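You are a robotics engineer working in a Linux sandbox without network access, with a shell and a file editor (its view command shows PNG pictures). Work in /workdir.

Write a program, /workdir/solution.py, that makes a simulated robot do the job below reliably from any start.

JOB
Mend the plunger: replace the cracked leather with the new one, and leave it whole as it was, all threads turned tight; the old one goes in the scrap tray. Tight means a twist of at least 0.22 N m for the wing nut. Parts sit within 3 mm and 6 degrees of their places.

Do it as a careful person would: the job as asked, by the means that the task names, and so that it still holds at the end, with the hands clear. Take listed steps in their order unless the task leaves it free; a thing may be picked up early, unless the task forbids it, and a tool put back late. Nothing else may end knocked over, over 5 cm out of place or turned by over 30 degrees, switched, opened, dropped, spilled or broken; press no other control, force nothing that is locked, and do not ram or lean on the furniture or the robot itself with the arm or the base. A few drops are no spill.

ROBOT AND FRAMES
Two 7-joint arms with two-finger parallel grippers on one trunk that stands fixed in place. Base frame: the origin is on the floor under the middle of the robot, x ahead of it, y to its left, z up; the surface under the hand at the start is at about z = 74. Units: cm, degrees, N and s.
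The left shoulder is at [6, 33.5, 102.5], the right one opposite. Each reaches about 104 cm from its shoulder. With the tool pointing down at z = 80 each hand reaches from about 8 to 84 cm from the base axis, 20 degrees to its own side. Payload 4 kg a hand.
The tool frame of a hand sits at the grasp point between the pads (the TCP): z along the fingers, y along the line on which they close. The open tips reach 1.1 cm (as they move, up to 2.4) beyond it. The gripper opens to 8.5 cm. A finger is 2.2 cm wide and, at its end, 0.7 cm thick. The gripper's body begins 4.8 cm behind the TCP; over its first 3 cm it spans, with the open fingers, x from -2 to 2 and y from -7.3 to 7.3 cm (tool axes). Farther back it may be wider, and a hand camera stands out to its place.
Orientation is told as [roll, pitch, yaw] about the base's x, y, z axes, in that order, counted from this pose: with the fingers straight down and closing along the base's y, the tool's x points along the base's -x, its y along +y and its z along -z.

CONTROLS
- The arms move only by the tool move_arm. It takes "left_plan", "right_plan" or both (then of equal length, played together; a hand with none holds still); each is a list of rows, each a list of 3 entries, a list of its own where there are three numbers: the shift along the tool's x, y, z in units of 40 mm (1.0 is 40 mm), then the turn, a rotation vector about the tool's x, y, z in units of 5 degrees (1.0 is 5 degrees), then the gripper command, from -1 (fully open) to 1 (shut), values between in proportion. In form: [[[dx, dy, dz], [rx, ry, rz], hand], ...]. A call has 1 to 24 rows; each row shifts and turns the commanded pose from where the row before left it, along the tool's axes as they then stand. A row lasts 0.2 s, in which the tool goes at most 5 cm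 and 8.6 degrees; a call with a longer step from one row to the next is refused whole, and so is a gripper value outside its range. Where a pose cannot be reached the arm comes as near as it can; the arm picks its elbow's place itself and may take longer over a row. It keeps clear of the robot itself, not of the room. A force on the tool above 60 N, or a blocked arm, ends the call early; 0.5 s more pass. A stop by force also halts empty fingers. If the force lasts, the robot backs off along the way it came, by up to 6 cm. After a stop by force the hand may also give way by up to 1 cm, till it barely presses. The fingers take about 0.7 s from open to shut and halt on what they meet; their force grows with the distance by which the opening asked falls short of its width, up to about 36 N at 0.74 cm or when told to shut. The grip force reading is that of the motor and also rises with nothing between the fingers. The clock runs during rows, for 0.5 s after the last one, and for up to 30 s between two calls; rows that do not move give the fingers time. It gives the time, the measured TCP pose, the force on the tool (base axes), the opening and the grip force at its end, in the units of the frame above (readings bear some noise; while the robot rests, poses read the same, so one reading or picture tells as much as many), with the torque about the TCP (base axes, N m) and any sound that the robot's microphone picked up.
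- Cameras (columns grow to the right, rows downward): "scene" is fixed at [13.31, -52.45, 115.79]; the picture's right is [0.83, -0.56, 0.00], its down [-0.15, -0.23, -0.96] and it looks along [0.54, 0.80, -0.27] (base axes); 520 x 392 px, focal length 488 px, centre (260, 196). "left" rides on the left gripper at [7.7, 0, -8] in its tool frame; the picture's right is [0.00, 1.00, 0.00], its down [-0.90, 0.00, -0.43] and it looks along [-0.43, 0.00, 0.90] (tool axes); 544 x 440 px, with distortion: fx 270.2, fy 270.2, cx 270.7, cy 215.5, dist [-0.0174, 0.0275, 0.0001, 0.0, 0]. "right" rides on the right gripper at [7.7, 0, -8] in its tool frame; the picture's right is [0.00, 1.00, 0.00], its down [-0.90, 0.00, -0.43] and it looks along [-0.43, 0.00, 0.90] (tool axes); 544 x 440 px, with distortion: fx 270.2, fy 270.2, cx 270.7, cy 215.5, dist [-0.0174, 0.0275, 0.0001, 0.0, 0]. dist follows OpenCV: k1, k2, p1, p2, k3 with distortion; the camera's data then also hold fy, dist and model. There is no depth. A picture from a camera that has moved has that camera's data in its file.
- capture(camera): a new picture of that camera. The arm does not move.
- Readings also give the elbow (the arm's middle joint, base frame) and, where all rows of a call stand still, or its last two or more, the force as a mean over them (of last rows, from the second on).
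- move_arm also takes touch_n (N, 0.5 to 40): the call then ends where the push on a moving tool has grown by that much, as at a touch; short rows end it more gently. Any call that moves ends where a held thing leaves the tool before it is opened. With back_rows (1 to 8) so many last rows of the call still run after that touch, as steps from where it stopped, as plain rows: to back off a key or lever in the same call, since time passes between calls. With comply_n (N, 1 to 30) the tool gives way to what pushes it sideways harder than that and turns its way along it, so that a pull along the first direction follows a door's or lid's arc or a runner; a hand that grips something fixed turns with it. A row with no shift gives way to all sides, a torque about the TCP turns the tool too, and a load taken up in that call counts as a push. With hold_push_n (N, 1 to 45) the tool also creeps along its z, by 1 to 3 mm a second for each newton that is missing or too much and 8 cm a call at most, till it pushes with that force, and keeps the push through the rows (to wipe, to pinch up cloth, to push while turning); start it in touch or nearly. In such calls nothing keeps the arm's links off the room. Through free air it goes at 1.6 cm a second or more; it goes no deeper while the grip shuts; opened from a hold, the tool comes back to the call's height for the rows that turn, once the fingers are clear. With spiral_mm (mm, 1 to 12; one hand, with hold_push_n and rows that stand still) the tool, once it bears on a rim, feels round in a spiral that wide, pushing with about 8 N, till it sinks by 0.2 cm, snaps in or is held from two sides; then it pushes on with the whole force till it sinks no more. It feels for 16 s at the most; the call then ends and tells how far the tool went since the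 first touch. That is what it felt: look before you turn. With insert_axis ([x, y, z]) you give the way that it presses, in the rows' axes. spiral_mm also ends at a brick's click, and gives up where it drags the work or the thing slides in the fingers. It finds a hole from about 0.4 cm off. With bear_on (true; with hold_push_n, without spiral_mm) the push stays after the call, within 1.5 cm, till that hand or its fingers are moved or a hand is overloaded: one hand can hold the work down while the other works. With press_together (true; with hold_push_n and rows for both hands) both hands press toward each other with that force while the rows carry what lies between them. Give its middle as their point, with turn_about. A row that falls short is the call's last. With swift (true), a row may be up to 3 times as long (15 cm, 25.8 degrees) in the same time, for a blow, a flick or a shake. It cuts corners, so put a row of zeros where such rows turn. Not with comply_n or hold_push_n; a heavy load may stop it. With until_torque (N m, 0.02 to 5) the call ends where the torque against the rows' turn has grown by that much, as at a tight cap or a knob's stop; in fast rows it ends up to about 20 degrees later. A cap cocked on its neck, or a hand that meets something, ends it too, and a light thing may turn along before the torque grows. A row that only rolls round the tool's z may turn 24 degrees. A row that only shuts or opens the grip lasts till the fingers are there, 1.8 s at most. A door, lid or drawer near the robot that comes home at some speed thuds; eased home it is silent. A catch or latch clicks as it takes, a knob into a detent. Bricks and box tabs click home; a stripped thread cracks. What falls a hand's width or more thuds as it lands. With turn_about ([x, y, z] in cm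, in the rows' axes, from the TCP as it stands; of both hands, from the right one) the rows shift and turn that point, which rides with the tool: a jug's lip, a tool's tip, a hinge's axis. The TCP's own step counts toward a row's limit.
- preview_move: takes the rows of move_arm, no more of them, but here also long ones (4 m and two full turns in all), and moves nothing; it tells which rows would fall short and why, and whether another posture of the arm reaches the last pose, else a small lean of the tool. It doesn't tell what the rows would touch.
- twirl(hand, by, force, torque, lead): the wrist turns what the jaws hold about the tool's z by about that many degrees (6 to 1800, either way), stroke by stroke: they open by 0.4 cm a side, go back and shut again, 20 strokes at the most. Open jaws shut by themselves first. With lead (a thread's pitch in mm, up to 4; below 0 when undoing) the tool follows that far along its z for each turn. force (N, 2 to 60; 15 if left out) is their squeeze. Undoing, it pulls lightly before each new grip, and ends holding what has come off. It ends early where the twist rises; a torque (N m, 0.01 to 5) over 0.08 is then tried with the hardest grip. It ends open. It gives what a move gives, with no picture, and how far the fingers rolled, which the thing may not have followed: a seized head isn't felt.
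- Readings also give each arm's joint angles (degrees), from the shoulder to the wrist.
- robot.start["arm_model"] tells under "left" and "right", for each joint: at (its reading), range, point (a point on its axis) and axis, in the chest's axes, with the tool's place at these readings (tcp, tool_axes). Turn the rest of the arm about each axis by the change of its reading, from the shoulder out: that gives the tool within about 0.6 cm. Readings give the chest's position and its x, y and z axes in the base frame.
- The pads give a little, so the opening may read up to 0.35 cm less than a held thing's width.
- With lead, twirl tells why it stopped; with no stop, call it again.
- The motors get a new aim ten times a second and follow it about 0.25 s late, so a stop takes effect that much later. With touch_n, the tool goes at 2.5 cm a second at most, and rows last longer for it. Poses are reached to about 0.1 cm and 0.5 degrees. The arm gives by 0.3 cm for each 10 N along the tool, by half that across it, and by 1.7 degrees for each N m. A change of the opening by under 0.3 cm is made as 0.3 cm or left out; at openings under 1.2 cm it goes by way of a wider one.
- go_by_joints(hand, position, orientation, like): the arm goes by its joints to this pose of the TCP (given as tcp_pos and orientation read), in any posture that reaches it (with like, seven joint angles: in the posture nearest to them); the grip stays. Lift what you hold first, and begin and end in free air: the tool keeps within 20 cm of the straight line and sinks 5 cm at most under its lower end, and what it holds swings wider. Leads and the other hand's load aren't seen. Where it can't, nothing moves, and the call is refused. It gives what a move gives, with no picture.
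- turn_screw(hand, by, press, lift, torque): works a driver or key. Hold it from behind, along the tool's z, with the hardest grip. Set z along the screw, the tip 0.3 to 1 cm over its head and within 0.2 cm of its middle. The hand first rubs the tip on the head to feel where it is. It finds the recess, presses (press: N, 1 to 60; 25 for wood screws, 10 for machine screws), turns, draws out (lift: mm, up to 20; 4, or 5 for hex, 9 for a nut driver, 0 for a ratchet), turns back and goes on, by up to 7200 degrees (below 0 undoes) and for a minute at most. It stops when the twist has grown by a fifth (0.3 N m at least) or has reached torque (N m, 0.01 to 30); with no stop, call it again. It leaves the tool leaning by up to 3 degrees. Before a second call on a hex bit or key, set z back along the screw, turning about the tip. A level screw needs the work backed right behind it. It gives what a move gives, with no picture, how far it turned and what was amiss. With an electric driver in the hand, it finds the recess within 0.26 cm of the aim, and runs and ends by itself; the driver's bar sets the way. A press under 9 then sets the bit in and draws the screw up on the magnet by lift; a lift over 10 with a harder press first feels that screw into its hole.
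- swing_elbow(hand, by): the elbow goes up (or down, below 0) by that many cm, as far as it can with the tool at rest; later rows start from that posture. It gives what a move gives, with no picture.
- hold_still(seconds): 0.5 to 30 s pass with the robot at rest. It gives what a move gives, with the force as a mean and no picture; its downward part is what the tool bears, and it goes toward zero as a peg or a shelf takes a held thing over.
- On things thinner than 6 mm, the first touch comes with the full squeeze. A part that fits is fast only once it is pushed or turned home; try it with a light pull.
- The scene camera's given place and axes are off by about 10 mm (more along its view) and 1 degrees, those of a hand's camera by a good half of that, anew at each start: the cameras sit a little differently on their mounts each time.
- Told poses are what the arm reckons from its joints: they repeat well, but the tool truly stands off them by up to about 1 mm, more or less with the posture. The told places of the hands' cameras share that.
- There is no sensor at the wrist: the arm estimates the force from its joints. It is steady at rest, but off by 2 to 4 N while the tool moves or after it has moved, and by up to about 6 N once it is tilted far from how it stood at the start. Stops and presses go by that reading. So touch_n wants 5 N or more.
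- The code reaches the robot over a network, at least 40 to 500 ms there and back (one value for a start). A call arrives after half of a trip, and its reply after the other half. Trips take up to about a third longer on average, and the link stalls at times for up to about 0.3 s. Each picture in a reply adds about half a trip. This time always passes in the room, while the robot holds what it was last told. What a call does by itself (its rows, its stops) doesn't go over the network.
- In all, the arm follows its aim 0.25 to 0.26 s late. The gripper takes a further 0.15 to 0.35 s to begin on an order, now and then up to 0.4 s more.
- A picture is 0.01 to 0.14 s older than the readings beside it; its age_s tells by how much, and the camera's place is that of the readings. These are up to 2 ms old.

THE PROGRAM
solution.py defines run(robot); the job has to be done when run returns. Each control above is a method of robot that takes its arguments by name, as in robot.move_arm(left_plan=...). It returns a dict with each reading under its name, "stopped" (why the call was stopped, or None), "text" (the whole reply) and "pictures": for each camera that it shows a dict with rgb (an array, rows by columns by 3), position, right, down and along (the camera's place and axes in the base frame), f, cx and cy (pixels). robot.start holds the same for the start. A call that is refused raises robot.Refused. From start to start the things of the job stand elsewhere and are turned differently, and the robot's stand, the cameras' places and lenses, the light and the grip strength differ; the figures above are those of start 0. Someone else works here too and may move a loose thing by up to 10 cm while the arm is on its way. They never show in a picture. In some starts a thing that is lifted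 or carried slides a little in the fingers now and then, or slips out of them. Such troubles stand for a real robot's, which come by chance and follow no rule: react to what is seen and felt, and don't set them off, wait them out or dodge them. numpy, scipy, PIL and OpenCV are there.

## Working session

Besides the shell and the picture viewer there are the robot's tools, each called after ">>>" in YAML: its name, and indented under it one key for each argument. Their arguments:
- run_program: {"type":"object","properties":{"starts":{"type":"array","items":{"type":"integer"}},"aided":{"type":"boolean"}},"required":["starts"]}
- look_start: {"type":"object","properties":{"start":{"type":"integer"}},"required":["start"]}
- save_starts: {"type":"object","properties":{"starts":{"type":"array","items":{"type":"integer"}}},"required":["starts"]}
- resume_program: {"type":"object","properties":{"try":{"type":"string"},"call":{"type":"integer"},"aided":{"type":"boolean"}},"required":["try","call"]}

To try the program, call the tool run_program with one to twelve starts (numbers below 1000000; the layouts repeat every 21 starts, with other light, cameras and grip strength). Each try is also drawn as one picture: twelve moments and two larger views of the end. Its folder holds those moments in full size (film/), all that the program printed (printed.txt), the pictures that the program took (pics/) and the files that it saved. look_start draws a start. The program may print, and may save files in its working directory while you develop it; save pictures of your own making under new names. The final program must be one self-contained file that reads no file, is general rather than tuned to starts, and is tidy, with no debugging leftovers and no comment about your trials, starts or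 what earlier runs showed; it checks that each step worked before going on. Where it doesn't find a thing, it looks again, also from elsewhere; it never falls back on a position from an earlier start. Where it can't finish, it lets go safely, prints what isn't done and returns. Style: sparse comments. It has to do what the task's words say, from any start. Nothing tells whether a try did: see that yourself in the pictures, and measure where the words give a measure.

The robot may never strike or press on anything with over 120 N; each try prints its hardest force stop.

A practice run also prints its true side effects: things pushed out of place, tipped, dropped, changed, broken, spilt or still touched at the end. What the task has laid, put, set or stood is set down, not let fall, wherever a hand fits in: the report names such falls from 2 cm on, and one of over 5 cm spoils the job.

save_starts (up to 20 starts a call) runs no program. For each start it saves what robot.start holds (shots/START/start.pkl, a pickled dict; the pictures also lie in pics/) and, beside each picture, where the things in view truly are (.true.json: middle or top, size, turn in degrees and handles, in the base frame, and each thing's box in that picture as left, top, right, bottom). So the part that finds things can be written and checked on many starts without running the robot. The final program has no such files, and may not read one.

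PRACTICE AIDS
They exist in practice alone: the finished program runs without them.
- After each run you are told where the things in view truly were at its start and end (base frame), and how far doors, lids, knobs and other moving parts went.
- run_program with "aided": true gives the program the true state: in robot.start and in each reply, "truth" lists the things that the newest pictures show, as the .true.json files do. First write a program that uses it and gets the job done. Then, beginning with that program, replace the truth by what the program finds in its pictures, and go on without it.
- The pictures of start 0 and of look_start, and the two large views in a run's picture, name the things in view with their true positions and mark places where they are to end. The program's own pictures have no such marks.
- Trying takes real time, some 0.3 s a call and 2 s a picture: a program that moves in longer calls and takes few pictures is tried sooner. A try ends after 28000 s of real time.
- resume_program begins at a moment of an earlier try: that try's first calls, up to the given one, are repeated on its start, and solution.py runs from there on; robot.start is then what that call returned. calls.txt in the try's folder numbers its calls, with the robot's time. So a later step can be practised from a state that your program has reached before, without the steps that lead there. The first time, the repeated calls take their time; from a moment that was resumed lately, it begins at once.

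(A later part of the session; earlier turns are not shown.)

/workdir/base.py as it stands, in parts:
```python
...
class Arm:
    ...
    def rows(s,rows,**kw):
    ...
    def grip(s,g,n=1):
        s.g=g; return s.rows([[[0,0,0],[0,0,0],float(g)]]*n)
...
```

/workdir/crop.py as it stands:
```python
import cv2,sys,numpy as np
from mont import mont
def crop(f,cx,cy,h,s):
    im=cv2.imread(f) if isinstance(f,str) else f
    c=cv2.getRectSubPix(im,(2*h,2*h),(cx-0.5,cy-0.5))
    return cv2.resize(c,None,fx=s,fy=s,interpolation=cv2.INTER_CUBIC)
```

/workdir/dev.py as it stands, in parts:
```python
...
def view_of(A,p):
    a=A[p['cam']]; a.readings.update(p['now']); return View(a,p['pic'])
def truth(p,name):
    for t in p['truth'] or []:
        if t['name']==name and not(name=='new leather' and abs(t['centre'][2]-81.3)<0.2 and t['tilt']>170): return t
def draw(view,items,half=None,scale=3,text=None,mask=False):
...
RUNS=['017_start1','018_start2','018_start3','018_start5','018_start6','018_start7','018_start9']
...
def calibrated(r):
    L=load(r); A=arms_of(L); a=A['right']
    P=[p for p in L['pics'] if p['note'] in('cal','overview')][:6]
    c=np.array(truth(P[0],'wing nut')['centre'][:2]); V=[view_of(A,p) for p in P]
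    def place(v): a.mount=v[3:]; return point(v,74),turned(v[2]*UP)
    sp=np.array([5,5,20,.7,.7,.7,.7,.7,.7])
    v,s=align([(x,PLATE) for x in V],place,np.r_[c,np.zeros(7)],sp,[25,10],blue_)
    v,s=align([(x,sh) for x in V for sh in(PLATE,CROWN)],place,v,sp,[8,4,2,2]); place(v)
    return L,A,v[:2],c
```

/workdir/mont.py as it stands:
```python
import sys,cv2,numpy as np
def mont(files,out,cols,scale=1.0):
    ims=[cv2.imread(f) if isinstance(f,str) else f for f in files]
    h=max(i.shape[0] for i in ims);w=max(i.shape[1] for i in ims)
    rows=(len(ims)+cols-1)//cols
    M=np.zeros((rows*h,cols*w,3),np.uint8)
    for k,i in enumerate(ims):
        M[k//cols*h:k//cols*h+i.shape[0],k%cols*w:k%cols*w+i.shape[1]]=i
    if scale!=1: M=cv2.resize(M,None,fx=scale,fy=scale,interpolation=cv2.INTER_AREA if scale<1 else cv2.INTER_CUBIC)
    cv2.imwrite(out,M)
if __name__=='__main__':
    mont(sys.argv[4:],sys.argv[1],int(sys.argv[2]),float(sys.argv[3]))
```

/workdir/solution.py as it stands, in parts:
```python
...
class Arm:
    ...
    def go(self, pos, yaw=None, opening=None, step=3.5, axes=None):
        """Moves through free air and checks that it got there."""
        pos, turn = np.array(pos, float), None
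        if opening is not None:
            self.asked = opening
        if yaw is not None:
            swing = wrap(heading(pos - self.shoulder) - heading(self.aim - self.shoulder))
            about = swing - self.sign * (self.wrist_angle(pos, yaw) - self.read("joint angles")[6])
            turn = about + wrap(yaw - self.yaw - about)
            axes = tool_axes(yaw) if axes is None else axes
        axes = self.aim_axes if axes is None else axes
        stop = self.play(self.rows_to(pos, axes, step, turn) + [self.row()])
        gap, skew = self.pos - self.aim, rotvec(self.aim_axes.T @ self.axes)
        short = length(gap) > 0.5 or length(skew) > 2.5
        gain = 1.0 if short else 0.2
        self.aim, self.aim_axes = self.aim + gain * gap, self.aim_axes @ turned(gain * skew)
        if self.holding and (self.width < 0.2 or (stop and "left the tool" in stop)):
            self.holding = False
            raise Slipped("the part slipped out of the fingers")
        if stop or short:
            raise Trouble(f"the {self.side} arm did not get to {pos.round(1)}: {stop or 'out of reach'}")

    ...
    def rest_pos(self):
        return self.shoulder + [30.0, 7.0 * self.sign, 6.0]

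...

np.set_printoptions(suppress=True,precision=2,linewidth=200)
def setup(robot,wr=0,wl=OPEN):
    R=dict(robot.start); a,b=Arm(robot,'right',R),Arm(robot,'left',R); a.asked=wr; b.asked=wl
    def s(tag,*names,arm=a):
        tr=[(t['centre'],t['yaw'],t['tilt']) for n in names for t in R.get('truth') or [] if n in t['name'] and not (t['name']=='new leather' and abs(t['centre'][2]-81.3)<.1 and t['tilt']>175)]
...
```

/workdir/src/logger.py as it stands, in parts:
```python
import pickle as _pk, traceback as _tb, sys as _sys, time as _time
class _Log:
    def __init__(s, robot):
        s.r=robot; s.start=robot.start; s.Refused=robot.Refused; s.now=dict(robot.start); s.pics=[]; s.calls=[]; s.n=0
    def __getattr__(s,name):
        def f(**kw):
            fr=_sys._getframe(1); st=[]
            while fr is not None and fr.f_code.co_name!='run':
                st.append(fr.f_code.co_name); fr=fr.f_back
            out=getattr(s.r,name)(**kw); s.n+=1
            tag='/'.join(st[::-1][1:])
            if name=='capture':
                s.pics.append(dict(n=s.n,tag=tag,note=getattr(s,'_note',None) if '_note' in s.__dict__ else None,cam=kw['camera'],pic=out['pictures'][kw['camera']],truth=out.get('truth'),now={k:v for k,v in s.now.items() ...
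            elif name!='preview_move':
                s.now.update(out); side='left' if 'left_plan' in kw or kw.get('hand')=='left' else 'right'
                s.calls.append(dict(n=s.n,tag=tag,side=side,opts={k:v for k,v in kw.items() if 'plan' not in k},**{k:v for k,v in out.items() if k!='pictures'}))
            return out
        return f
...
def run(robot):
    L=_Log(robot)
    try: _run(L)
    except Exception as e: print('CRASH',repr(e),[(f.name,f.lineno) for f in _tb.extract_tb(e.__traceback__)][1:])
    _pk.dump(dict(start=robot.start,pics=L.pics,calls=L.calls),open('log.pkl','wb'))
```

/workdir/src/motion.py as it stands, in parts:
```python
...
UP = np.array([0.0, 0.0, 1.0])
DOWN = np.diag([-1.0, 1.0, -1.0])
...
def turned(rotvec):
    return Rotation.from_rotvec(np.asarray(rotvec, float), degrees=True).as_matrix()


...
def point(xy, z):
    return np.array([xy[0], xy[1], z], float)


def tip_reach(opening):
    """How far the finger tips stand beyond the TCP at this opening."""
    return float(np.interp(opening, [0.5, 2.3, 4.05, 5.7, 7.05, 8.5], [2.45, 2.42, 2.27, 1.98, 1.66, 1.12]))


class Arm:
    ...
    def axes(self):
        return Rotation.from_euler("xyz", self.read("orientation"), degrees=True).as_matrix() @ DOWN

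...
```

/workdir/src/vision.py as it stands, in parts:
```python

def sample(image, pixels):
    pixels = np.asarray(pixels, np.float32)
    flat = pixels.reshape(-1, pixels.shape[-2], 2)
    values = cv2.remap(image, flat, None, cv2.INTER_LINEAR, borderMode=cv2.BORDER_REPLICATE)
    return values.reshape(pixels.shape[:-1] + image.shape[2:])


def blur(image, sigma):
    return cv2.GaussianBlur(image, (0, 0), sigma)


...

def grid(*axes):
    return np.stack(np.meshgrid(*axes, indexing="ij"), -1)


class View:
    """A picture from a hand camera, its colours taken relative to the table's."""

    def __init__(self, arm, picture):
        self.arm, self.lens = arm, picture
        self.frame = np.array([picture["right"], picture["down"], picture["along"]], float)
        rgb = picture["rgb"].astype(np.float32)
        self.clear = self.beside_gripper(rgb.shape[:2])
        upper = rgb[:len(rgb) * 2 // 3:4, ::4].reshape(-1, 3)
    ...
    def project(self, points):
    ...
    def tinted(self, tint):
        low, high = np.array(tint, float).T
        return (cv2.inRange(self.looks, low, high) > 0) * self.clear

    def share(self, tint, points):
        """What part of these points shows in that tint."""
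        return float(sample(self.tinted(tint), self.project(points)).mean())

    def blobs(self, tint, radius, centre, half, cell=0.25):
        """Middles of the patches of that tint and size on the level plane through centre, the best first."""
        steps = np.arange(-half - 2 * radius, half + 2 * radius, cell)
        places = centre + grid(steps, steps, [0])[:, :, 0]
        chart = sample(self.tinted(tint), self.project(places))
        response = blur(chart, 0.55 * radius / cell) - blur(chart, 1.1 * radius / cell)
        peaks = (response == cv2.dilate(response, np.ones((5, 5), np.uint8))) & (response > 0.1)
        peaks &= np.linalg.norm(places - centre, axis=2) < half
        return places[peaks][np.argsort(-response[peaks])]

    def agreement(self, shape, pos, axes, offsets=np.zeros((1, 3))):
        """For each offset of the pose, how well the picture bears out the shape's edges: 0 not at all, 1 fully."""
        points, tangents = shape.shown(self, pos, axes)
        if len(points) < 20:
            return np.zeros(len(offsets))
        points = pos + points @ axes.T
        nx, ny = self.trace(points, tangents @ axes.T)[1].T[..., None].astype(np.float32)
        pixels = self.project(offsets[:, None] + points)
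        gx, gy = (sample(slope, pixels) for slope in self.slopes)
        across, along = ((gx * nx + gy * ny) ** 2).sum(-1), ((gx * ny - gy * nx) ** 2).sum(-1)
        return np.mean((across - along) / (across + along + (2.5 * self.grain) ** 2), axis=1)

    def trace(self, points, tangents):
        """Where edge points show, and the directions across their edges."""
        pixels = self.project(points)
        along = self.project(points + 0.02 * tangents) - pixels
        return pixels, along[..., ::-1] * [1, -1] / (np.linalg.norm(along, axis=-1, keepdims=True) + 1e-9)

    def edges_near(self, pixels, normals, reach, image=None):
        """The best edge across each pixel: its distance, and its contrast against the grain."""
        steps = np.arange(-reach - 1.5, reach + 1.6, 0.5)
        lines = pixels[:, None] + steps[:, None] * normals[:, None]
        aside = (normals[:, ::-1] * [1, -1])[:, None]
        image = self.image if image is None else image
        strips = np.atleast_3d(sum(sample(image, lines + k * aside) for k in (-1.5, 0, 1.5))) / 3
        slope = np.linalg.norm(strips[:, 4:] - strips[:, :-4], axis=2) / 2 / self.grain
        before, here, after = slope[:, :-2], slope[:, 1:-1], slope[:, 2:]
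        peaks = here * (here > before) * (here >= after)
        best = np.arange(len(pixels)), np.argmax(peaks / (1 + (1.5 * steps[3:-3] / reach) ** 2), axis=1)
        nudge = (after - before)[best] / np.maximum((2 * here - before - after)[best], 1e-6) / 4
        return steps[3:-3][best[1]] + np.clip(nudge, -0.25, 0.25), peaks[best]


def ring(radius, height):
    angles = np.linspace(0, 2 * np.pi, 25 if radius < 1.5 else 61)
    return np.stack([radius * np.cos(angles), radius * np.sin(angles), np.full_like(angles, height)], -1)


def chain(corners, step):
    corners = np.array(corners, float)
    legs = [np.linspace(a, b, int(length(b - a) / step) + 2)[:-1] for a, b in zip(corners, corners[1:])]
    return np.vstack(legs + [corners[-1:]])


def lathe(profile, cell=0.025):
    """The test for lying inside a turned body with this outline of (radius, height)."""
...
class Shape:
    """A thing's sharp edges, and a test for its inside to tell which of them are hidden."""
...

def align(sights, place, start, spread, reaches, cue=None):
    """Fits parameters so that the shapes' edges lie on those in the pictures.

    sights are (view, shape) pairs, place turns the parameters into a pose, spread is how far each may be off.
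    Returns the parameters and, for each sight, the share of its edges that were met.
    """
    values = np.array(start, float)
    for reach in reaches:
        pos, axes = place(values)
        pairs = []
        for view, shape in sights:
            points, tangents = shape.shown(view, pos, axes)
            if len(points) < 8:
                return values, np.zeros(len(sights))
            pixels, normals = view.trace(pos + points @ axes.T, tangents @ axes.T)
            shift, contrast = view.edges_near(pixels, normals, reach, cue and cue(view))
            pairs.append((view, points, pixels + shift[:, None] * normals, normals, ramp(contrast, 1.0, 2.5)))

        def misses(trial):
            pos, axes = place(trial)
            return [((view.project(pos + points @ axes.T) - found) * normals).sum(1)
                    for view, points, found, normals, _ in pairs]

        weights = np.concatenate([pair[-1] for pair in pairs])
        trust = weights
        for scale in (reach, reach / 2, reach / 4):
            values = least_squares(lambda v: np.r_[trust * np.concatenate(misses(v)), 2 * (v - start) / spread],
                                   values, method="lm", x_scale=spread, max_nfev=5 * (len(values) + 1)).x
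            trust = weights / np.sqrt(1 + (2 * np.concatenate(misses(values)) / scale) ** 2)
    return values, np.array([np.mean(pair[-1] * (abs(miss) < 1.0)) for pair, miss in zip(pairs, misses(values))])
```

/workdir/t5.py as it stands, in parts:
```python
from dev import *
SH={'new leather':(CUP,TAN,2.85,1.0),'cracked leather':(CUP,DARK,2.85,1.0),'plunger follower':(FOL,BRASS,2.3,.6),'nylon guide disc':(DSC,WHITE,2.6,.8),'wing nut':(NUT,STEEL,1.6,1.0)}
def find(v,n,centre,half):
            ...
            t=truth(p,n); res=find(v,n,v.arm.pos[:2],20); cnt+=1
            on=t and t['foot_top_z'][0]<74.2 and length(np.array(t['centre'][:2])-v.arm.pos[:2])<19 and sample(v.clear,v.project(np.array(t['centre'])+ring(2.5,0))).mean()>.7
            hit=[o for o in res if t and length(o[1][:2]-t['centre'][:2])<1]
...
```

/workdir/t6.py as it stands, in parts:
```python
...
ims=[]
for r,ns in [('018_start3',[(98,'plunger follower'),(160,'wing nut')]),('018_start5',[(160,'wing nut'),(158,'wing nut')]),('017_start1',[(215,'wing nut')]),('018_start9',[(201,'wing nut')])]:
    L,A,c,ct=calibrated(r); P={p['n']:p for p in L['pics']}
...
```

View /workdir/v/a.png

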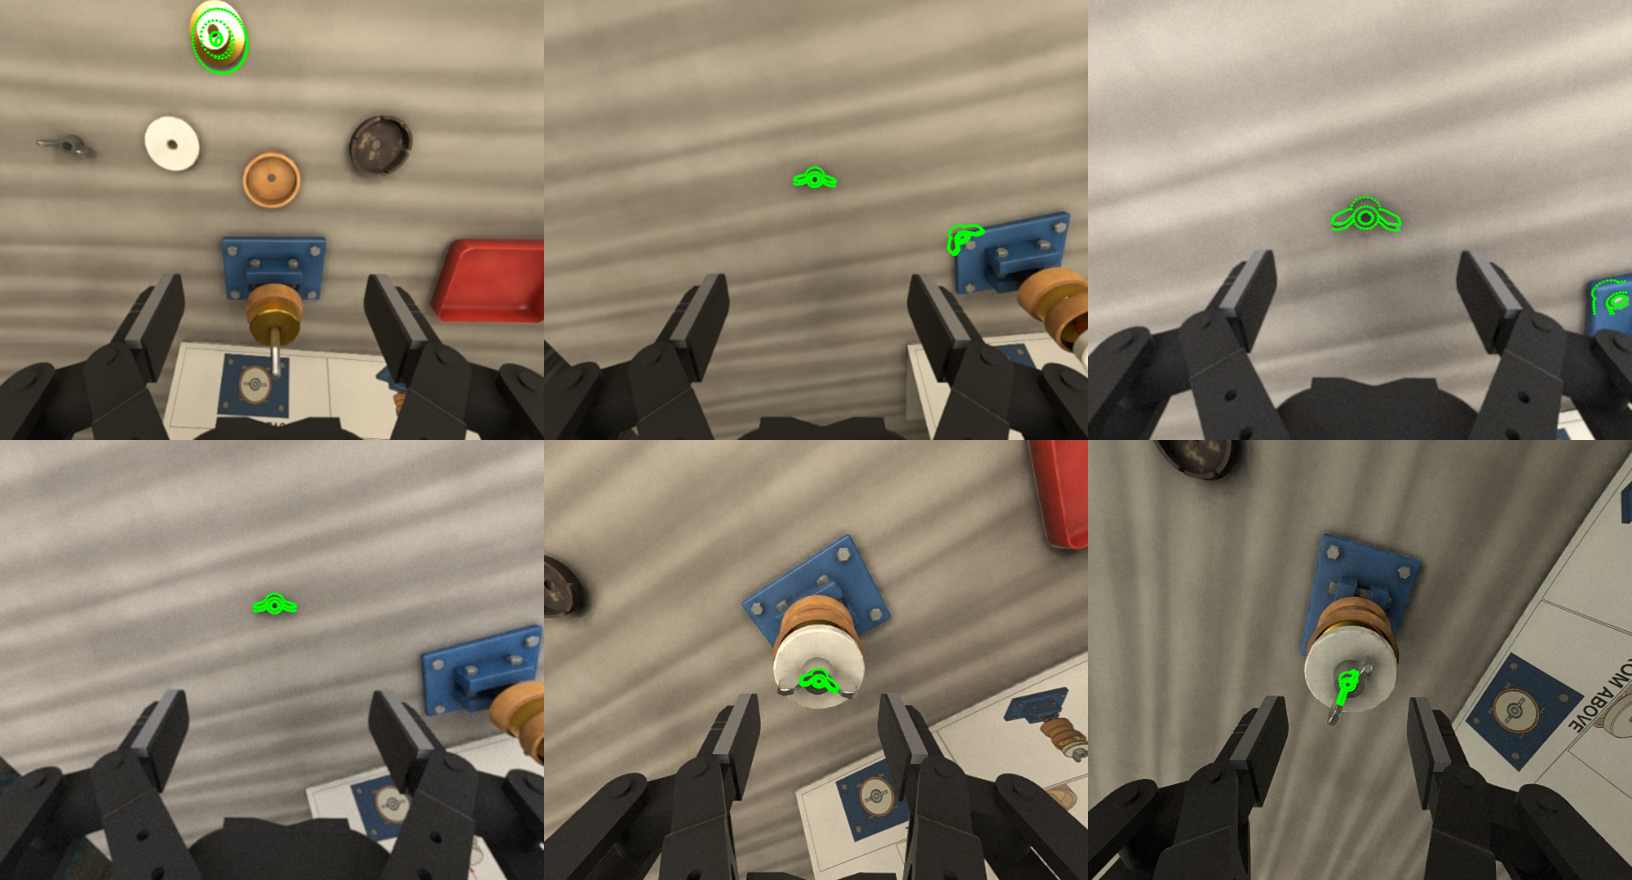

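```bash
cd /workdir && cat > t7.py <<'EOF'
from dev import *
SH={'new leather':(CUP,TAN,9.5,5.6,.15),'cracked leather':(CUP,DARK,9.5,5.6,.15),'plunger follower':(FOL,BRASS,9.9,2.4,1.3),'nylon guide disc':(DSC,WHITE,12.2,5.2,.1),'wing nut':(NUT,STEEL,13.1,4,.48)}
def fit(v,sh,pos,axes,spread,tilts):
    st=[np.arange(-s,s+.01,.08) if s>.12 else [0] for s in spread]
    off=grid(*st).reshape(-1,3)@v.arm.axes.T
    sc=[v.agreement(sh,pos,turned(t*v.arm.axes[:,1])@axes,off) for t in tilts]
    i,k=np.unravel_index(np.argmax(sc),np.shape(sc))
    return pos+off[k],turned(tilts[i]*v.arm.axes[:,1])@axes
for r in RUNS:
    L,A,c,ct=calibrated(r)
    for p in L['pics']:
        if p['cam']!='right' or not p['note'].startswith(('held','stack')): continue
        v=view_of(A,p); a=v.arm; n=p['note'].split(' ',1)[1]; t=truth(p,n); sh,tint,seat,w,bite=SH[n]
        if p['note'].startswith('held'):
            pos=a.pos+a.axes[:,2]*(bite+tip_reach(a.width)); ax=a.axes@DOWN@np.diag([1,min(1,a.width/w),1])
            p0,a0=fit(v,sh,pos,ax,[.8,0,.8],np.arange(-15,16,5))
            place=lambda q:(p0+a.axes@q[:3],turned(a.axes@q[3:])@a0)
            q,_=align([(v,sh)],place,np.zeros(6),np.array([.3,.1,.1,1,4,5 if n=='wing nut' else .01]),[3,2,2])
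            p1,a1=place(q); up=a1[:,2]
            ex=''
            if n=='plunger follower':
                st=np.arange(-.24,.25,.08); off=grid(st,st,st).reshape(-1,3)
                ex=(v.agreement(CUP,p1-.4*up,a1,off).max().round(2),v.agreement(CUP,point(c,83.5),np.eye(3),off).max().round(2))
            print('held',n[:9].replace(' ','_'),r,p['n'],v.agreement(sh,p1,a1),'off',p1-pos,'err',p1-point(t['centre'][:2]+c-ct,t['foot_top_z'][0]) if t else None,'tilt',np.degrees(up[:2]),t and t['tilt'],*ex)
        else:
            st=np.arange(-.16,.17,.08); off=grid(st,st,[-.1,0,.1,.2]).reshape(-1,3); o=[]
            for m,(s2,t2,z2,_,_) in SH.items():
                ag=max(v.agreement(s2,point(c,74+z2),turned(y*UP),off).max() for y in (range(0,180,6) if m=='wing nut' else [0]))
                o.append(f"{m[:3]} {ag:.2f}/{v.share(t2,point(c,74+z2)+ring(*((1.8,.6) if m!='wing nut' else (.6,1)))):.2f}")
            print('stack',n[:9].replace(' ','_'),r,p['n'],*o)
EOF
python t7.py | sort -s -k1,2
```

```text
held cracked_l 017_start1 101 [0.63] off [-0.09 -0.    0.06] err [ 0.04 -0.03 -0.02] tilt [ 0.14 -0.06] 0
held cracked_l 017_start1 104 [0.68] off [-0.09  0.04  0.09] err [ 0.02 -0.08  0.03] tilt [ 0.31 -0.12] 0
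held cracked_l 018_start3 91 [0.6] off [-0.08 -0.04  0.06] err [ 0.   -0.05  0.01] tilt [0.19 0.19] 0
held cracked_l 018_start5 99 [0.56] off [-0.09 -0.04 -0.01] err [0.02 0.   0.04] tilt [ 0.48 -0.12] 0
held cracked_l 018_start9 91 [0.56] off [0.09 0.01 0.01] err [ 0.06 -0.01  0.02] tilt [-0.23  0.02] 0
held new_leath 017_start1 121 [0.84] off [ 0.02  0.03 -0.04] err [0.04 0.   0.05] tilt [0.05 0.53] 0
held new_leath 017_start1 128 [0.76] off [-0.01  0.03  0.01] err [-0.01 -0.09  0.04] tilt [0.02 0.59] 0
held new_leath 018_start3 108 [0.83] off [-0.02 -0.01 -0.02] err [ 0.   -0.06  0.11] tilt [ 0.28 -0.27] 0
held new_leath 018_start3 112 [0.76] off [-0.02 -0.01 -0.  ] err [0.03 0.   0.08] tilt [ 0.12 -0.16] 0
held new_leath 018_start5 113 [0.8] off [ 0.06 -0.09 -0.03] err [ 0.03 -0.08 -0.04] tilt [0.13 0.3 ] 0
held new_leath 018_start5 118 [0.73] off [ 0.06 -0.03 -0.06] err [ 0.08 -0.07 -0.03] tilt [0.32 0.59] 0
held new_leath 018_start9 106 [0.82] off [ 0.08  0.   -0.03] err [ 0.05 -0.09 -0.05] tilt [-0.16 -0.21] 0
held new_leath 018_start9 113 [0.7] off [ 0.02  0.01 -0.05] err [-0.06 -0.06  0.03] tilt [-0.03 -0.05] 0
held nylon_gui 017_start1 73 [0.94] off [-0.04  0.04 -0.08] err [ 0.06 -0.08 -0.01] tilt [-0.5  -0.36] 0
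held nylon_gui 017_start1 76 [0.98] off [-0.06 -0.   -0.04] err [ 0.06 -0.05  0.01] tilt [ 0.07 -0.08] 0
held nylon_gui 017_start1 163 [0.97] off [0.04 0.04 0.04] err [ 0.05  0.01 -0.04] tilt [ 0.18 -0.28] 0
held nylon_gui 017_start1 167 [0.94] off [ 0.1   0.04 -0.04] err [ 0.13 -0.07 -0.05] tilt [-1.07 -0.17] 0
held nylon_gui 018_start2 73 [0.86] off [ 0.09 -0.02 -0.1 ] err [ 0.07 -0.09  0.  ] tilt [-0.14  0.17] 1
held nylon_gui 018_start3 69 [0.9] off [-0.   -0.01  0.  ] err [0.05 0.01 0.09] tilt [-0.12 -0.37] 1
held nylon_gui 018_start3 147 [0.98] off [-0.07 -0.01  0.05] err [0.05 0.04 0.02] tilt [-0.02  0.02] 0
held nylon_gui 018_start3 154 [0.9] off [-0.01 -0.03  0.03] err [0.08 0.01 0.05] tilt [-0.25 -0.09] 0
held nylon_gui 018_start5 75 [0.7] off [ 0.09 -0.03 -0.1 ] err [ 0.12 -0.03 -0.15] tilt [-0.67  0.26] 1
held nylon_gui 018_start5 147 [0.96] off [ 0.12 -0.05 -0.03] err [ 0.11 -0.06 -0.07] tilt [-0.52  0.  ] 0
held nylon_gui 018_start5 152 [0.73] off [ 0.03 -0.   -0.02] err [ 0.06 -0.01  0.01] tilt [ 0.08 -0.28] 0
held nylon_gui 018_start6 69 [0.91] off [ 0.09 -0.01 -0.05] err [ 0.07 -0.07 -0.03] tilt [-0.51  0.02] 0
held nylon_gui 018_start7 71 [0.94] off [ 0.08  0.02 -0.19] err [ 0.08  0.02 -0.1 ] tilt [-0.75 -0.26] 0
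held nylon_gui 018_start9 69 [0.9] off [ 0.1   0.   -0.13] err [ 0.01 -0.09 -0.02] tilt [-0.58  0.12] 0
held nylon_gui 018_start9 141 [0.96] off [ 0.12 -0.02 -0.1 ] err [ 0.   -0.06 -0.01] tilt [0.01 0.13] 0
held nylon_gui 018_start9 145 [0.89] off [ 0.15  0.   -0.14] err [ 0.02 -0.07 -0.03] tilt [-0.23  0.16] 0
held plunger_f 017_start1 87 [0.82] off [ 0.11  0.03 -0.02] err [ 0.13 -0.03 -0.05] tilt [-0.72  0.04] 0 0.23 0.45
held plunger_f 017_start1 90 [0.87] off [ 0.12  0.02 -0.01] err [ 0.14 -0.09 -0.06] tilt [-1.    0.06] 0 0.38 0.0
held plunger_f 017_start1 143 [0.86] off [ 0.08  0.02 -0.06] err [ 0.16 -0.03 -0.07] tilt [-0.93  0.1 ] 0 0.36 0.0
held plunger_f 017_start1 150 [0.74] off [ 0.1   0.04 -0.15] err [ 0.17 -0.02 -0.11] tilt [0.07 0.06] 0 0.23 0.45
held plunger_f 018_start2 87 [0.65] off [ 0.09  0.01 -0.07] err [ 0.08 -0.07 -0.02] tilt [-1.05 -0.  ] 0 0.54 0.21
held plunger_f 018_start3 80 [0.8] off [ 0.05 -0.   -0.04] err [ 0.14  0.02 -0.07] tilt [ 0.15 -0.14] 0 0.24 0.47
held plunger_f 018_start3 128 [0.85] off [ 0.01 -0.01  0.03] err [ 0.13 -0.04  0.07] tilt [-1.1  -0.04] 0 0.41 0.0
held plunger_f 018_start3 135 [0.71] off [ 0.04 -0.01 -0.07] err [0.18 0.   0.03] tilt [ 0.32 -0.18] 0 0.2 0.48
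held plunger_f 018_start5 87 [0.7] off [ 0.19 -0.02 -0.29] err [ 0.24  0.   -0.22] tilt [0.15 0.04] 0 0.23 0.46
held plunger_f 018_start5 130 [0.72] off [ 0.25 -0.02 -0.15] err [ 0.23 -0.02 -0.15] tilt [-1.25  0.06] 0 0.41 0.0
held plunger_f 018_start5 135 [0.63] off [ 0.24 -0.01 -0.1 ] err [ 0.22 -0.   -0.06] tilt [-2.89 -0.13] 0 0.22 0.44
held plunger_f 018_start6 80 [0.52] off [0.01 0.02 0.07] err [ 0.08 -0.04  0.12] tilt [-0.56  0.03] 0 0.5 0.22
held plunger_f 018_start7 85 [0.64] off [ 0.15  0.02 -0.05] err [ 0.11  0.02 -0.01] tilt [-0.78  0.02] 0 0.51 0.33
held plunger_f 018_start9 80 [0.87] off [ 0.14  0.   -0.13] err [ 0.1  -0.   -0.09] tilt [-0.9  -0.06] 0 0.19 0.42
held plunger_f 018_start9 125 [0.86] off [ 0.1  -0.02 -0.08] err [ 0.11 -0.05 -0.11] tilt [-1.22 -0.06] 0 0.28 0.0
held plunger_f 018_start9 129 [0.76] off [ 0.14  0.01 -0.16] err [ 0.11 -0.09 -0.13] tilt [-0.38 -0.1 ] 0 0.17 0.46
held wing_nut 017_start1 56 [0.67] off [ 0.32  0.02 -0.6 ] err [ 0.37  0.02 -0.24] tilt [-1.17 -0.22] 0
held wing_nut 017_start1 59 [0.57] off [ 0.03  0.02 -0.16] err [ 0.06 -0.07  0.09] tilt [-0.91  0.24] 0
held wing_nut 017_start1 180 [0.47] off [-0.17  0.03  0.3 ] err [-0.08 -0.05  0.39] tilt [-3.4   0.11] 0
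held wing_nut 017_start1 186 [0.71] off [ 0.03  0.06 -0.01] err [ 0.12  0.   -0.02] tilt [-2.37  0.12] 0
held wing_nut 018_start2 59 [0.61] off [ 0.18 -0.02 -0.39] err [ 0.17 -0.1  -0.09] tilt [-0.51 -0.2 ] 0
held wing_nut 018_start3 58 [0.59] off [ 0.22 -0.02 -0.37] err [ 0.23  0.02 -0.14] tilt [-0.29 -0.19] 1
held wing_nut 018_start3 168 [0.57] off [ 0.01 -0.01  0.01] err [ 0.12 -0.01  0.03] tilt [-0.26 -0.02] 1
held wing_nut 018_start3 172 [0.52] off [ 0.12 -0.03  0.  ] err [ 0.17  0.04 -0.02] tilt [-2.42  0.1 ] 1
held wing_nut 018_start5 61 [0.66] off [ 0.26 -0.01 -0.39] err [ 0.26 -0.04 -0.11] tilt [-2.41  0.14] 0
held wing_nut 018_start5 165 [0.44] off [-0.09  0.02  0.22] err [ 0.02 -0.06  0.23] tilt [ 0.32 -0.04] 0
held wing_nut 018_start5 170 [0.65] off [ 0.11 -0.02 -0.08] err [ 0.24 -0.04 -0.09] tilt [-2.57 -0.05] 0
held wing_nut 018_start6 58 [0.65] off [ 0.1   0.04 -0.16] err [0.18 0.01 0.08] tilt [-2.47 -0.09] 0
held wing_nut 018_start7 60 [0.64] off [ 0.04 -0.01 -0.18] err [ 0.05 -0.02  0.13] tilt [-1.03 -0.39] 0
held wing_nut 018_start9 58 [0.44] off [ 0.36  0.01 -0.61] err [ 0.36 -0.09 -0.43] tilt [0.56 0.14] 0
held wing_nut 018_start9 166 [0.48] off [-0.01 -0.01  0.13] err [-0.03 -0.02  0.18] tilt [-3.14  0.67] 0
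held wing_nut 018_start9 172 [0.46] off [ 0.2  -0.03 -0.42] err [ 0.06 -0.1   0.06] tilt [-2.68 -0.02] 0
stack cracked_l 017_start1 97 new 0.70/0.00 cra 0.70/0.89 plu 0.28/0.00 nyl 0.30/0.00 win 0.21/0.80
stack cracked_l 018_start2 94 new 0.28/0.00 cra 0.28/0.02 plu 0.45/0.63 nyl 0.07/0.00 win 0.15/0.23
stack cracked_l 018_start3 87 new 0.74/0.00 cra 0.74/0.86 plu 0.30/0.00 nyl 0.30/0.00 win 0.13/0.78
stack cracked_l 018_start5 94 new 0.69/0.00 cra 0.69/0.88 plu 0.31/0.00 nyl 0.45/0.00 win 0.08/0.72
stack cracked_l 018_start6 87 new 0.23/0.00 cra 0.23/0.00 plu 0.44/0.65 nyl 0.16/0.00 win 0.24/0.14
stack cracked_l 018_start7 92 new 0.27/0.00 cra 0.27/0.00 plu 0.44/0.70 nyl 0.22/0.00 win 0.18/0.16
stack cracked_l 018_start9 87 new 0.64/0.00 cra 0.64/0.89 plu 0.24/0.00 nyl 0.28/0.00 win 0.16/0.61
stack new_leath 017_start1 132 new 0.75/0.89 cra 0.75/0.00 plu 0.42/0.00 nyl 0.51/0.00 win 0.17/0.08
stack new_leath 018_start3 116 new 0.77/0.89 cra 0.77/0.00 plu 0.47/0.00 nyl 0.48/0.00 win 0.13/0.06
stack new_leath 018_start5 122 new 0.72/0.89 cra 0.72/0.00 plu 0.46/0.00 nyl 0.59/0.00 win 0.06/0.03
stack new_leath 018_start9 117 new 0.72/0.89 cra 0.72/0.00 plu 0.39/0.00 nyl 0.46/0.00 win 0.14/0.02
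stack nylon_gui 017_start1 66 new 0.38/0.00 cra 0.38/0.00 plu 0.42/0.00 nyl 0.90/1.00 win 0.17/0.12
stack nylon_gui 017_start1 171 new 0.32/0.00 cra 0.32/0.01 plu 0.38/0.00 nyl 0.87/1.00 win 0.18/0.16
stack nylon_gui 018_start2 66 new 0.37/0.00 cra 0.37/0.00 plu 0.42/0.00 nyl 0.89/1.00 win 0.16/0.12
stack nylon_gui 018_start3 65 new 0.37/0.00 cra 0.37/0.00 plu 0.40/0.00 nyl 0.89/1.00 win 0.17/0.15
stack nylon_gui 018_start3 158 new 0.33/0.00 cra 0.33/0.00 plu 0.38/0.00 nyl 0.90/1.00 win 0.20/0.11
stack nylon_gui 018_start5 68 new 0.37/0.00 cra 0.37/0.00 plu 0.41/0.00 nyl 0.90/1.00 win 0.18/0.14
stack nylon_gui 018_start5 156 new 0.28/0.00 cra 0.28/0.00 plu 0.43/0.00 nyl 0.87/1.00 win 0.16/0.18
stack nylon_gui 018_start6 65 new 0.36/0.00 cra 0.36/0.00 plu 0.41/0.00 nyl 0.90/1.00 win 0.17/0.13
stack nylon_gui 018_start7 67 new 0.37/0.00 cra 0.37/0.00 plu 0.44/0.00 nyl 0.89/1.00 win 0.20/0.10
stack nylon_gui 018_start9 65 new 0.34/0.00 cra 0.34/0.00 plu 0.39/0.00 nyl 0.88/1.00 win 0.19/0.12
stack nylon_gui 018_start9 149 new 0.36/0.00 cra 0.36/0.02 plu 0.39/0.00 nyl 0.87/1.00 win 0.18/0.11
stack plunger_f 017_start1 83 new 0.58/0.00 cra 0.58/0.00 plu 0.58/0.89 nyl 0.41/0.00 win 0.18/0.55
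stack plunger_f 017_start1 154 new 0.71/0.00 cra 0.71/0.01 plu 0.52/0.88 nyl 0.47/0.00 win 0.18/0.06
stack plunger_f 018_start2 80 new 0.60/0.00 cra 0.60/0.01 plu 0.62/0.87 nyl 0.37/0.00 win 0.16/0.44
stack plunger_f 018_start3 76 new 0.60/0.00 cra 0.60/0.00 plu 0.54/0.88 nyl 0.36/0.00 win 0.13/0.28
stack plunger_f 018_start3 139 new 0.65/0.00 cra 0.65/0.00 plu 0.52/0.88 nyl 0.40/0.00 win 0.14/0.05
stack plunger_f 018_start5 82 new 0.60/0.00 cra 0.60/0.02 plu 0.60/0.87 nyl 0.51/0.00 win 0.06/0.51
stack plunger_f 018_start5 139 new 0.64/0.00 cra 0.64/0.02 plu 0.59/0.88 nyl 0.63/0.00 win 0.08/0.07
stack plunger_f 018_start6 76 new 0.55/0.00 cra 0.55/0.00 plu 0.55/0.87 nyl 0.38/0.00 win 0.14/0.14
stack plunger_f 018_start7 78 new 0.62/0.00 cra 0.62/0.00 plu 0.68/0.88 nyl 0.42/0.00 win 0.12/0.22
stack plunger_f 018_start9 76 new 0.54/0.00 cra 0.54/0.00 plu 0.63/0.88 nyl 0.32/0.00 win 0.12/0.40
stack plunger_f 018_start9 133 new 0.62/0.00 cra 0.62/0.00 plu 0.58/0.89 nyl 0.42/0.00 win 0.15/0.02
stack wing_nut 017_start1 215 new 0.34/0.00 cra 0.34/0.00 plu 0.30/0.00 nyl 0.65/0.60 win 0.58/1.00
stack wing_nut 018_start3 201 new 0.34/0.00 cra 0.34/0.00 plu 0.32/0.00 nyl 0.70/0.56 win 0.59/1.00
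stack wing_nut 018_start5 199 new 0.33/0.00 cra 0.33/0.00 plu 0.28/0.00 nyl 0.63/0.54 win 0.53/1.00
stack wing_nut 018_start9 201 new 0.33/0.00 cra 0.33/0.00 plu 0.31/0.00 nyl 0.60/0.58 win 0.48/0.88
```

```bash
cd /workdir && cp src/motion.py src/motion_old.py && cat > src/motion.py <<'EOF'
"""Mends the plunger: strips it to the cracked leather, fits the new one, builds it up again and scraps the old one."""
from dataclasses import dataclass

import cv2
import numpy as np
from scipy.optimize import least_squares
from scipy.spatial.transform import Rotation

UP = np.array([0.0, 0.0, 1.0])
DOWN = np.diag([-1.0, 1.0, -1.0])
OPEN = 8.5


class Trouble(Exception):
    """A step did not work out, but may at another try."""


class Hopeless(Exception):
    """A step cannot be done."""


# ---------------------------------------------------------------- geometry

def turned(rotvec):
    return Rotation.from_rotvec(np.asarray(rotvec, float), degrees=True).as_matrix()


def rotvec(matrix):
    return Rotation.from_matrix(matrix).as_rotvec(degrees=True)


def tool_axes(yaw, pitch=0.0):
    return turned(yaw * UP) @ turned([0, pitch, 0]) @ DOWN


def tilt(axis):
    return float(np.degrees(np.arccos(np.clip(axis[2], -1, 1))))


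def righting(axis):
    """The shortest turn that stands this axis upright."""
    hinge = np.cross(axis, UP)
    return turned(tilt(axis) * hinge / (length(hinge) + 1e-9))


def wrap(angle, period=360.0):
    return (angle + period / 2) % period - period / 2


def heading(v):
    return float(np.degrees(np.arctan2(v[1], v[0])))


def length(v):
    return float(np.linalg.norm(v))


def point(xy, z):
    return np.array([xy[0], xy[1], z], float)


def grid(*axes):
    return np.stack(np.meshgrid(*axes, indexing="ij"), -1)


def tip_reach(opening):
    """How far the finger tips stand beyond the TCP at this opening."""
    return float(np.interp(opening, [0.5, 2.3, 4.05, 5.7, 7.05, 8.5], [2.45, 2.42, 2.27, 1.98, 1.66, 1.12]))


# ---------------------------------------------------------------- moving

class Arm:
    """One arm. Rows are relative to the commanded pose, so that pose is tracked as aim and aim_axes."""

    def __init__(self, robot, side, readings):
        self.robot, self.side, self.readings = robot, side, readings
        self.sign = 1.0 if side == "left" else -1.0
        model = robot.start["arm_model"][side]
        joints = np.array(model["point"])
        self.shoulder = np.array(readings["chest position"]) + joints[1]
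        self.span = length(joints[3] - joints[1]) + length(joints[5] - joints[3])
        self.hand_length = length(np.array(model["tcp"]) - joints[5])
        self.rest_pos = self.shoulder + [30.0, 7.0 * self.sign, 2.0]
        self.aim, self.aim_axes = self.pos, self.axes
        self.asked = OPEN
        self.mount = np.zeros(6)  # shift and turn of the hand's camera from its told pose
        self.held = None
        self.load_foot, self.load_axes = np.zeros(3), DOWN  # pose of the held part in the tool's frame

    def read(self, name):
        return np.array(self.readings[f"{self.side}_{name}"], float)

    @property
    def pos(self):
        return self.read("tcp_pos")

    @property
    def axes(self):
        return Rotation.from_euler("xyz", self.read("orientation"), degrees=True).as_matrix() @ DOWN

    @property
    def width(self):
        return float(self.read("width"))

    @property
    def yaw(self):
        return wrap(heading(self.aim_axes[:, 1]) - 90)

    def look(self):
        return View(self, self.robot.capture(camera=self.side)["pictures"][self.side])

    def bearing(self, xy):
        return heading(np.asarray(xy)[:2] - self.shoulder[:2])

    def slack(self, pos, axes=DOWN):
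        """The arm's spare reach at this pose."""
        return self.span - 0.7 - np.linalg.norm(pos - self.hand_length * axes[:, 2] - self.shoulder, axis=-1)

    def nearest(self, pos):
        """pos, drawn in toward the shoulder till the hand can hang there."""
        inward = point(self.shoulder - pos, 0)
        return next(p for p in pos + np.linspace(0, 1, 100)[:, None] * inward if self.slack(p) > 0)

    def wrist_angle(self, xy, yaw):
        """About where the last joint stands with the tool pointing down there."""
        return wrap(180 + self.sign * (self.bearing(xy) - yaw))

    def easy_yaw(self, xy):
        """The yaw nearest to straight ahead that keeps the last joint off its limit."""
        return self.sign * max(0.0, self.sign * self.bearing(xy) + 22)

    def row(self, shift=(0, 0, 0), turn=(0, 0, 0), opening=None):
        if opening is not None:
            self.asked = opening
        return [[float(s) / 4 for s in shift], [float(t) / 5 for t in turn],
                float(np.clip(1 - 2 * self.asked / OPEN, -1, 1))]

    def rows_to(self, pos, axes, step, turn=0.0):
        """Rows along a straight line; turn gives the way round for the turn about the vertical."""
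        spin = turn * UP
        rest = rotvec(self.aim_axes.T @ turned(-spin) @ axes)
        way = pos - self.aim
        count = max(1, int(np.ceil(max(length(way) / step, (abs(turn) + length(rest)) / 8))))
        poses = [turned(spin * k / count) @ self.aim_axes @ turned(rest * k / count) for k in range(count + 1)]
        return [self.row(a.T @ way / count, rotvec(a.T @ b)) for a, b in zip(poses, poses[1:])]

    def roll_rows(self, angle, lead=0.0, step=12.0):
        count = max(1, int(np.ceil(abs(angle) / step)))
        return [self.row([0, 0, lead * angle / 360 / count], [0, 0, angle / count]) for _ in range(count)]

    def play(self, rows, **options):
        """Runs the rows; returns why they were stopped, or None."""
        for first in range(0, len(rows), 24):
            batch = rows[first:first + 24]
            try:
                reply = self.robot.move_arm(**{f"{self.side}_plan": batch}, **options)
            except self.robot.Refused as why:
                raise Trouble(f"a move was refused: {why}") from why
            self.readings.update(reply)
            for shift, turn, _ in batch:
                self.aim = self.aim + self.aim_axes @ np.array(shift) * 4
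                self.aim_axes = self.aim_axes @ turned(np.array(turn) * 5)
            stop = reply["stopped"]
            if "spiral_mm" in options or (stop and "row's line" not in stop):
                self.aim, self.aim_axes = self.pos, self.axes
            elif stop:
                way = self.aim_axes @ np.array(batch[0][0]) / (length(batch[0][0]) + 1e-9)
                self.aim = self.aim + way * (way @ (self.pos - self.aim))
            elif "hold_push_n" in options:
                self.aim[2] = self.pos[2]
            if self.held and (self.width < 0.3 or "left the tool" in (stop or "")):
                raise Trouble(f"the {self.held.name} slipped out of the fingers")
            if stop:
                return stop
        return None

    def go(self, pos, axes=None, opening=None, step=3.5):
        """Moves through free air and checks that it got there."""
        pos, axes = np.array(pos, float), self.aim_axes if axes is None else axes
        if opening is not None:
            self.asked = opening
        for _ in range(2):
            yaw = heading(axes[:, 1]) - 90
            about = 0.0
            if max(tilt(-axes[:, 2]), tilt(-self.aim_axes[:, 2])) < 30:
                swing = wrap(self.bearing(pos) - self.bearing(self.aim))
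                about = swing - self.sign * (self.wrist_angle(pos, yaw) - self.wrist_angle(self.aim, self.yaw))
            stop = self.play(self.rows_to(pos, axes, step, about + wrap(yaw - self.yaw - about)) + [self.row()])
            gap, skew = self.pos - self.aim, rotvec(self.aim_axes.T @ self.axes)
            short = length(gap) > 0.5 or length(skew) > 2.5
            gain = 1.0 if short else 0.2
            self.aim, self.aim_axes = self.aim + gain * gap, self.aim_axes @ turned(gain * skew)
            if stop or not short:
                break
        if stop or short:
            raise Trouble(f"the {self.side} arm did not get to {pos.round(1)}: {stop or 'out of reach'}")

    def rise(self, z, **options):
        self.go(point(self.aim, z), **options)

    def settle(self, pos, axes=None, **options):
        """Goes there and works off what the joints' friction leaves."""
        self.go(pos, axes, **options)
        for _ in range(3):
            miss = pos - self.pos
            if length(miss[:2]) < 0.05:
                break
            self.aim = self.aim - 0.45 * miss
            self.go(pos, axes)

    def feel(self, pos, force=6.0, step=0.25):
        """Moves slowly to pos; tells whether something stopped it."""
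        return bool(self.play(self.rows_to(pos, self.aim_axes, step), touch_n=force))

    def lower(self, z, **options):
        return self.feel(point(self.aim, z), **options)

    def jaws(self, opening):
        self.held, self.load_foot, self.load_axes = None, np.zeros(3), DOWN
        self.play([self.row(opening=opening)])

    def clamp(self, part, width):
        self.jaws(0)
        if not 0.8 * width < self.width < width + 0.35:
            raise Trouble(f"the fingers did not get the {part.name}")

    def hold(self, part, foot, axes):
        """Notes that the fingers hold this part, which stands at that pose."""
        self.held, self.load_foot, self.load_axes = part, (foot - self.pos) @ self.axes, self.axes.T @ axes

    @property
    def foot(self):
        return self.pos + self.axes @ self.load_foot

    def pose_for(self, foot, yaw):
        """The tool's pose that has the held part upright with its foot there."""
        axes = righting(tool_axes(yaw) @ self.load_axes[:, 2]) @ tool_axes(yaw)
        return foot - axes @ self.load_foot, axes

    def unfold(self):
        """Takes up the plain elbow-up posture at the resting place."""
        yaw = self.easy_yaw(self.rest_pos)
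        like = [-self.sign * self.bearing(self.rest_pos), 5, 0, 100, 0, 75, 158]
        try:
            self.readings.update(self.robot.go_by_joints(
                hand=self.side, position=self.rest_pos.tolist(), orientation=[0.0, 0.0, yaw], like=like))
        except self.robot.Refused as why:
            print(f"The {self.side} arm keeps its posture: {why}")
        self.aim, self.aim_axes = self.pos, self.axes
        self.go(self.rest_pos, tool_axes(yaw), OPEN)
EOF
python - <<'EOF'
s=open('/workdir/src/vision.py').read()
a=s.index('def grid('); b=s.index('class View')
s=s[:a]+s[b:]
s=s.replace("\n\ndef sample(","\n\n# ---------------------------------------------------------------- seeing\n\ndef sample(",1)
a=s.index('    def blobs('); b=s.index('    def agreement(')
s=s[:a]+'''    def chart(self, tint, centre, half):
        """That tint as a map of the level plane through centre, with the place of each cell."""
        steps = np.arange(-half, half, CELL)
        places = centre + grid(steps, steps, [0])[:, :, 0]
        return sample(self.tinted(tint), self.project(places)), places

    def blobs(self, tint, radius, centre, half):
        """Middles of the round patches of that tint and size near centre, the plainest first."""
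        chart, places = self.chart(tint, centre, half + 2 * radius)
        response = blur(chart, 0.55 * radius / CELL) - blur(chart, 1.1 * radius / CELL)
        peaks = (response == cv2.dilate(response, np.ones((5, 5), np.uint8))) & (response > 0.1)
        peaks &= np.linalg.norm(places - centre, axis=2) < half
        return places[peaks][np.argsort(-response[peaks])]

    def rectangles(self, tint, centre, half):
        """The large patches of that tint near centre: middle, short and long side, heading of the short one."""
        chart, places = self.chart(tint, centre, half)
        count, labels = cv2.connectedComponents((blur(chart, 1) > 0.5).astype(np.uint8))
        for patch in (places[labels == k][:, :2] for k in range(1, count)):
            if len(patch) * CELL ** 2 > 25:
                middle, sides, angle = cv2.minAreaRect(patch.astype(np.float32))
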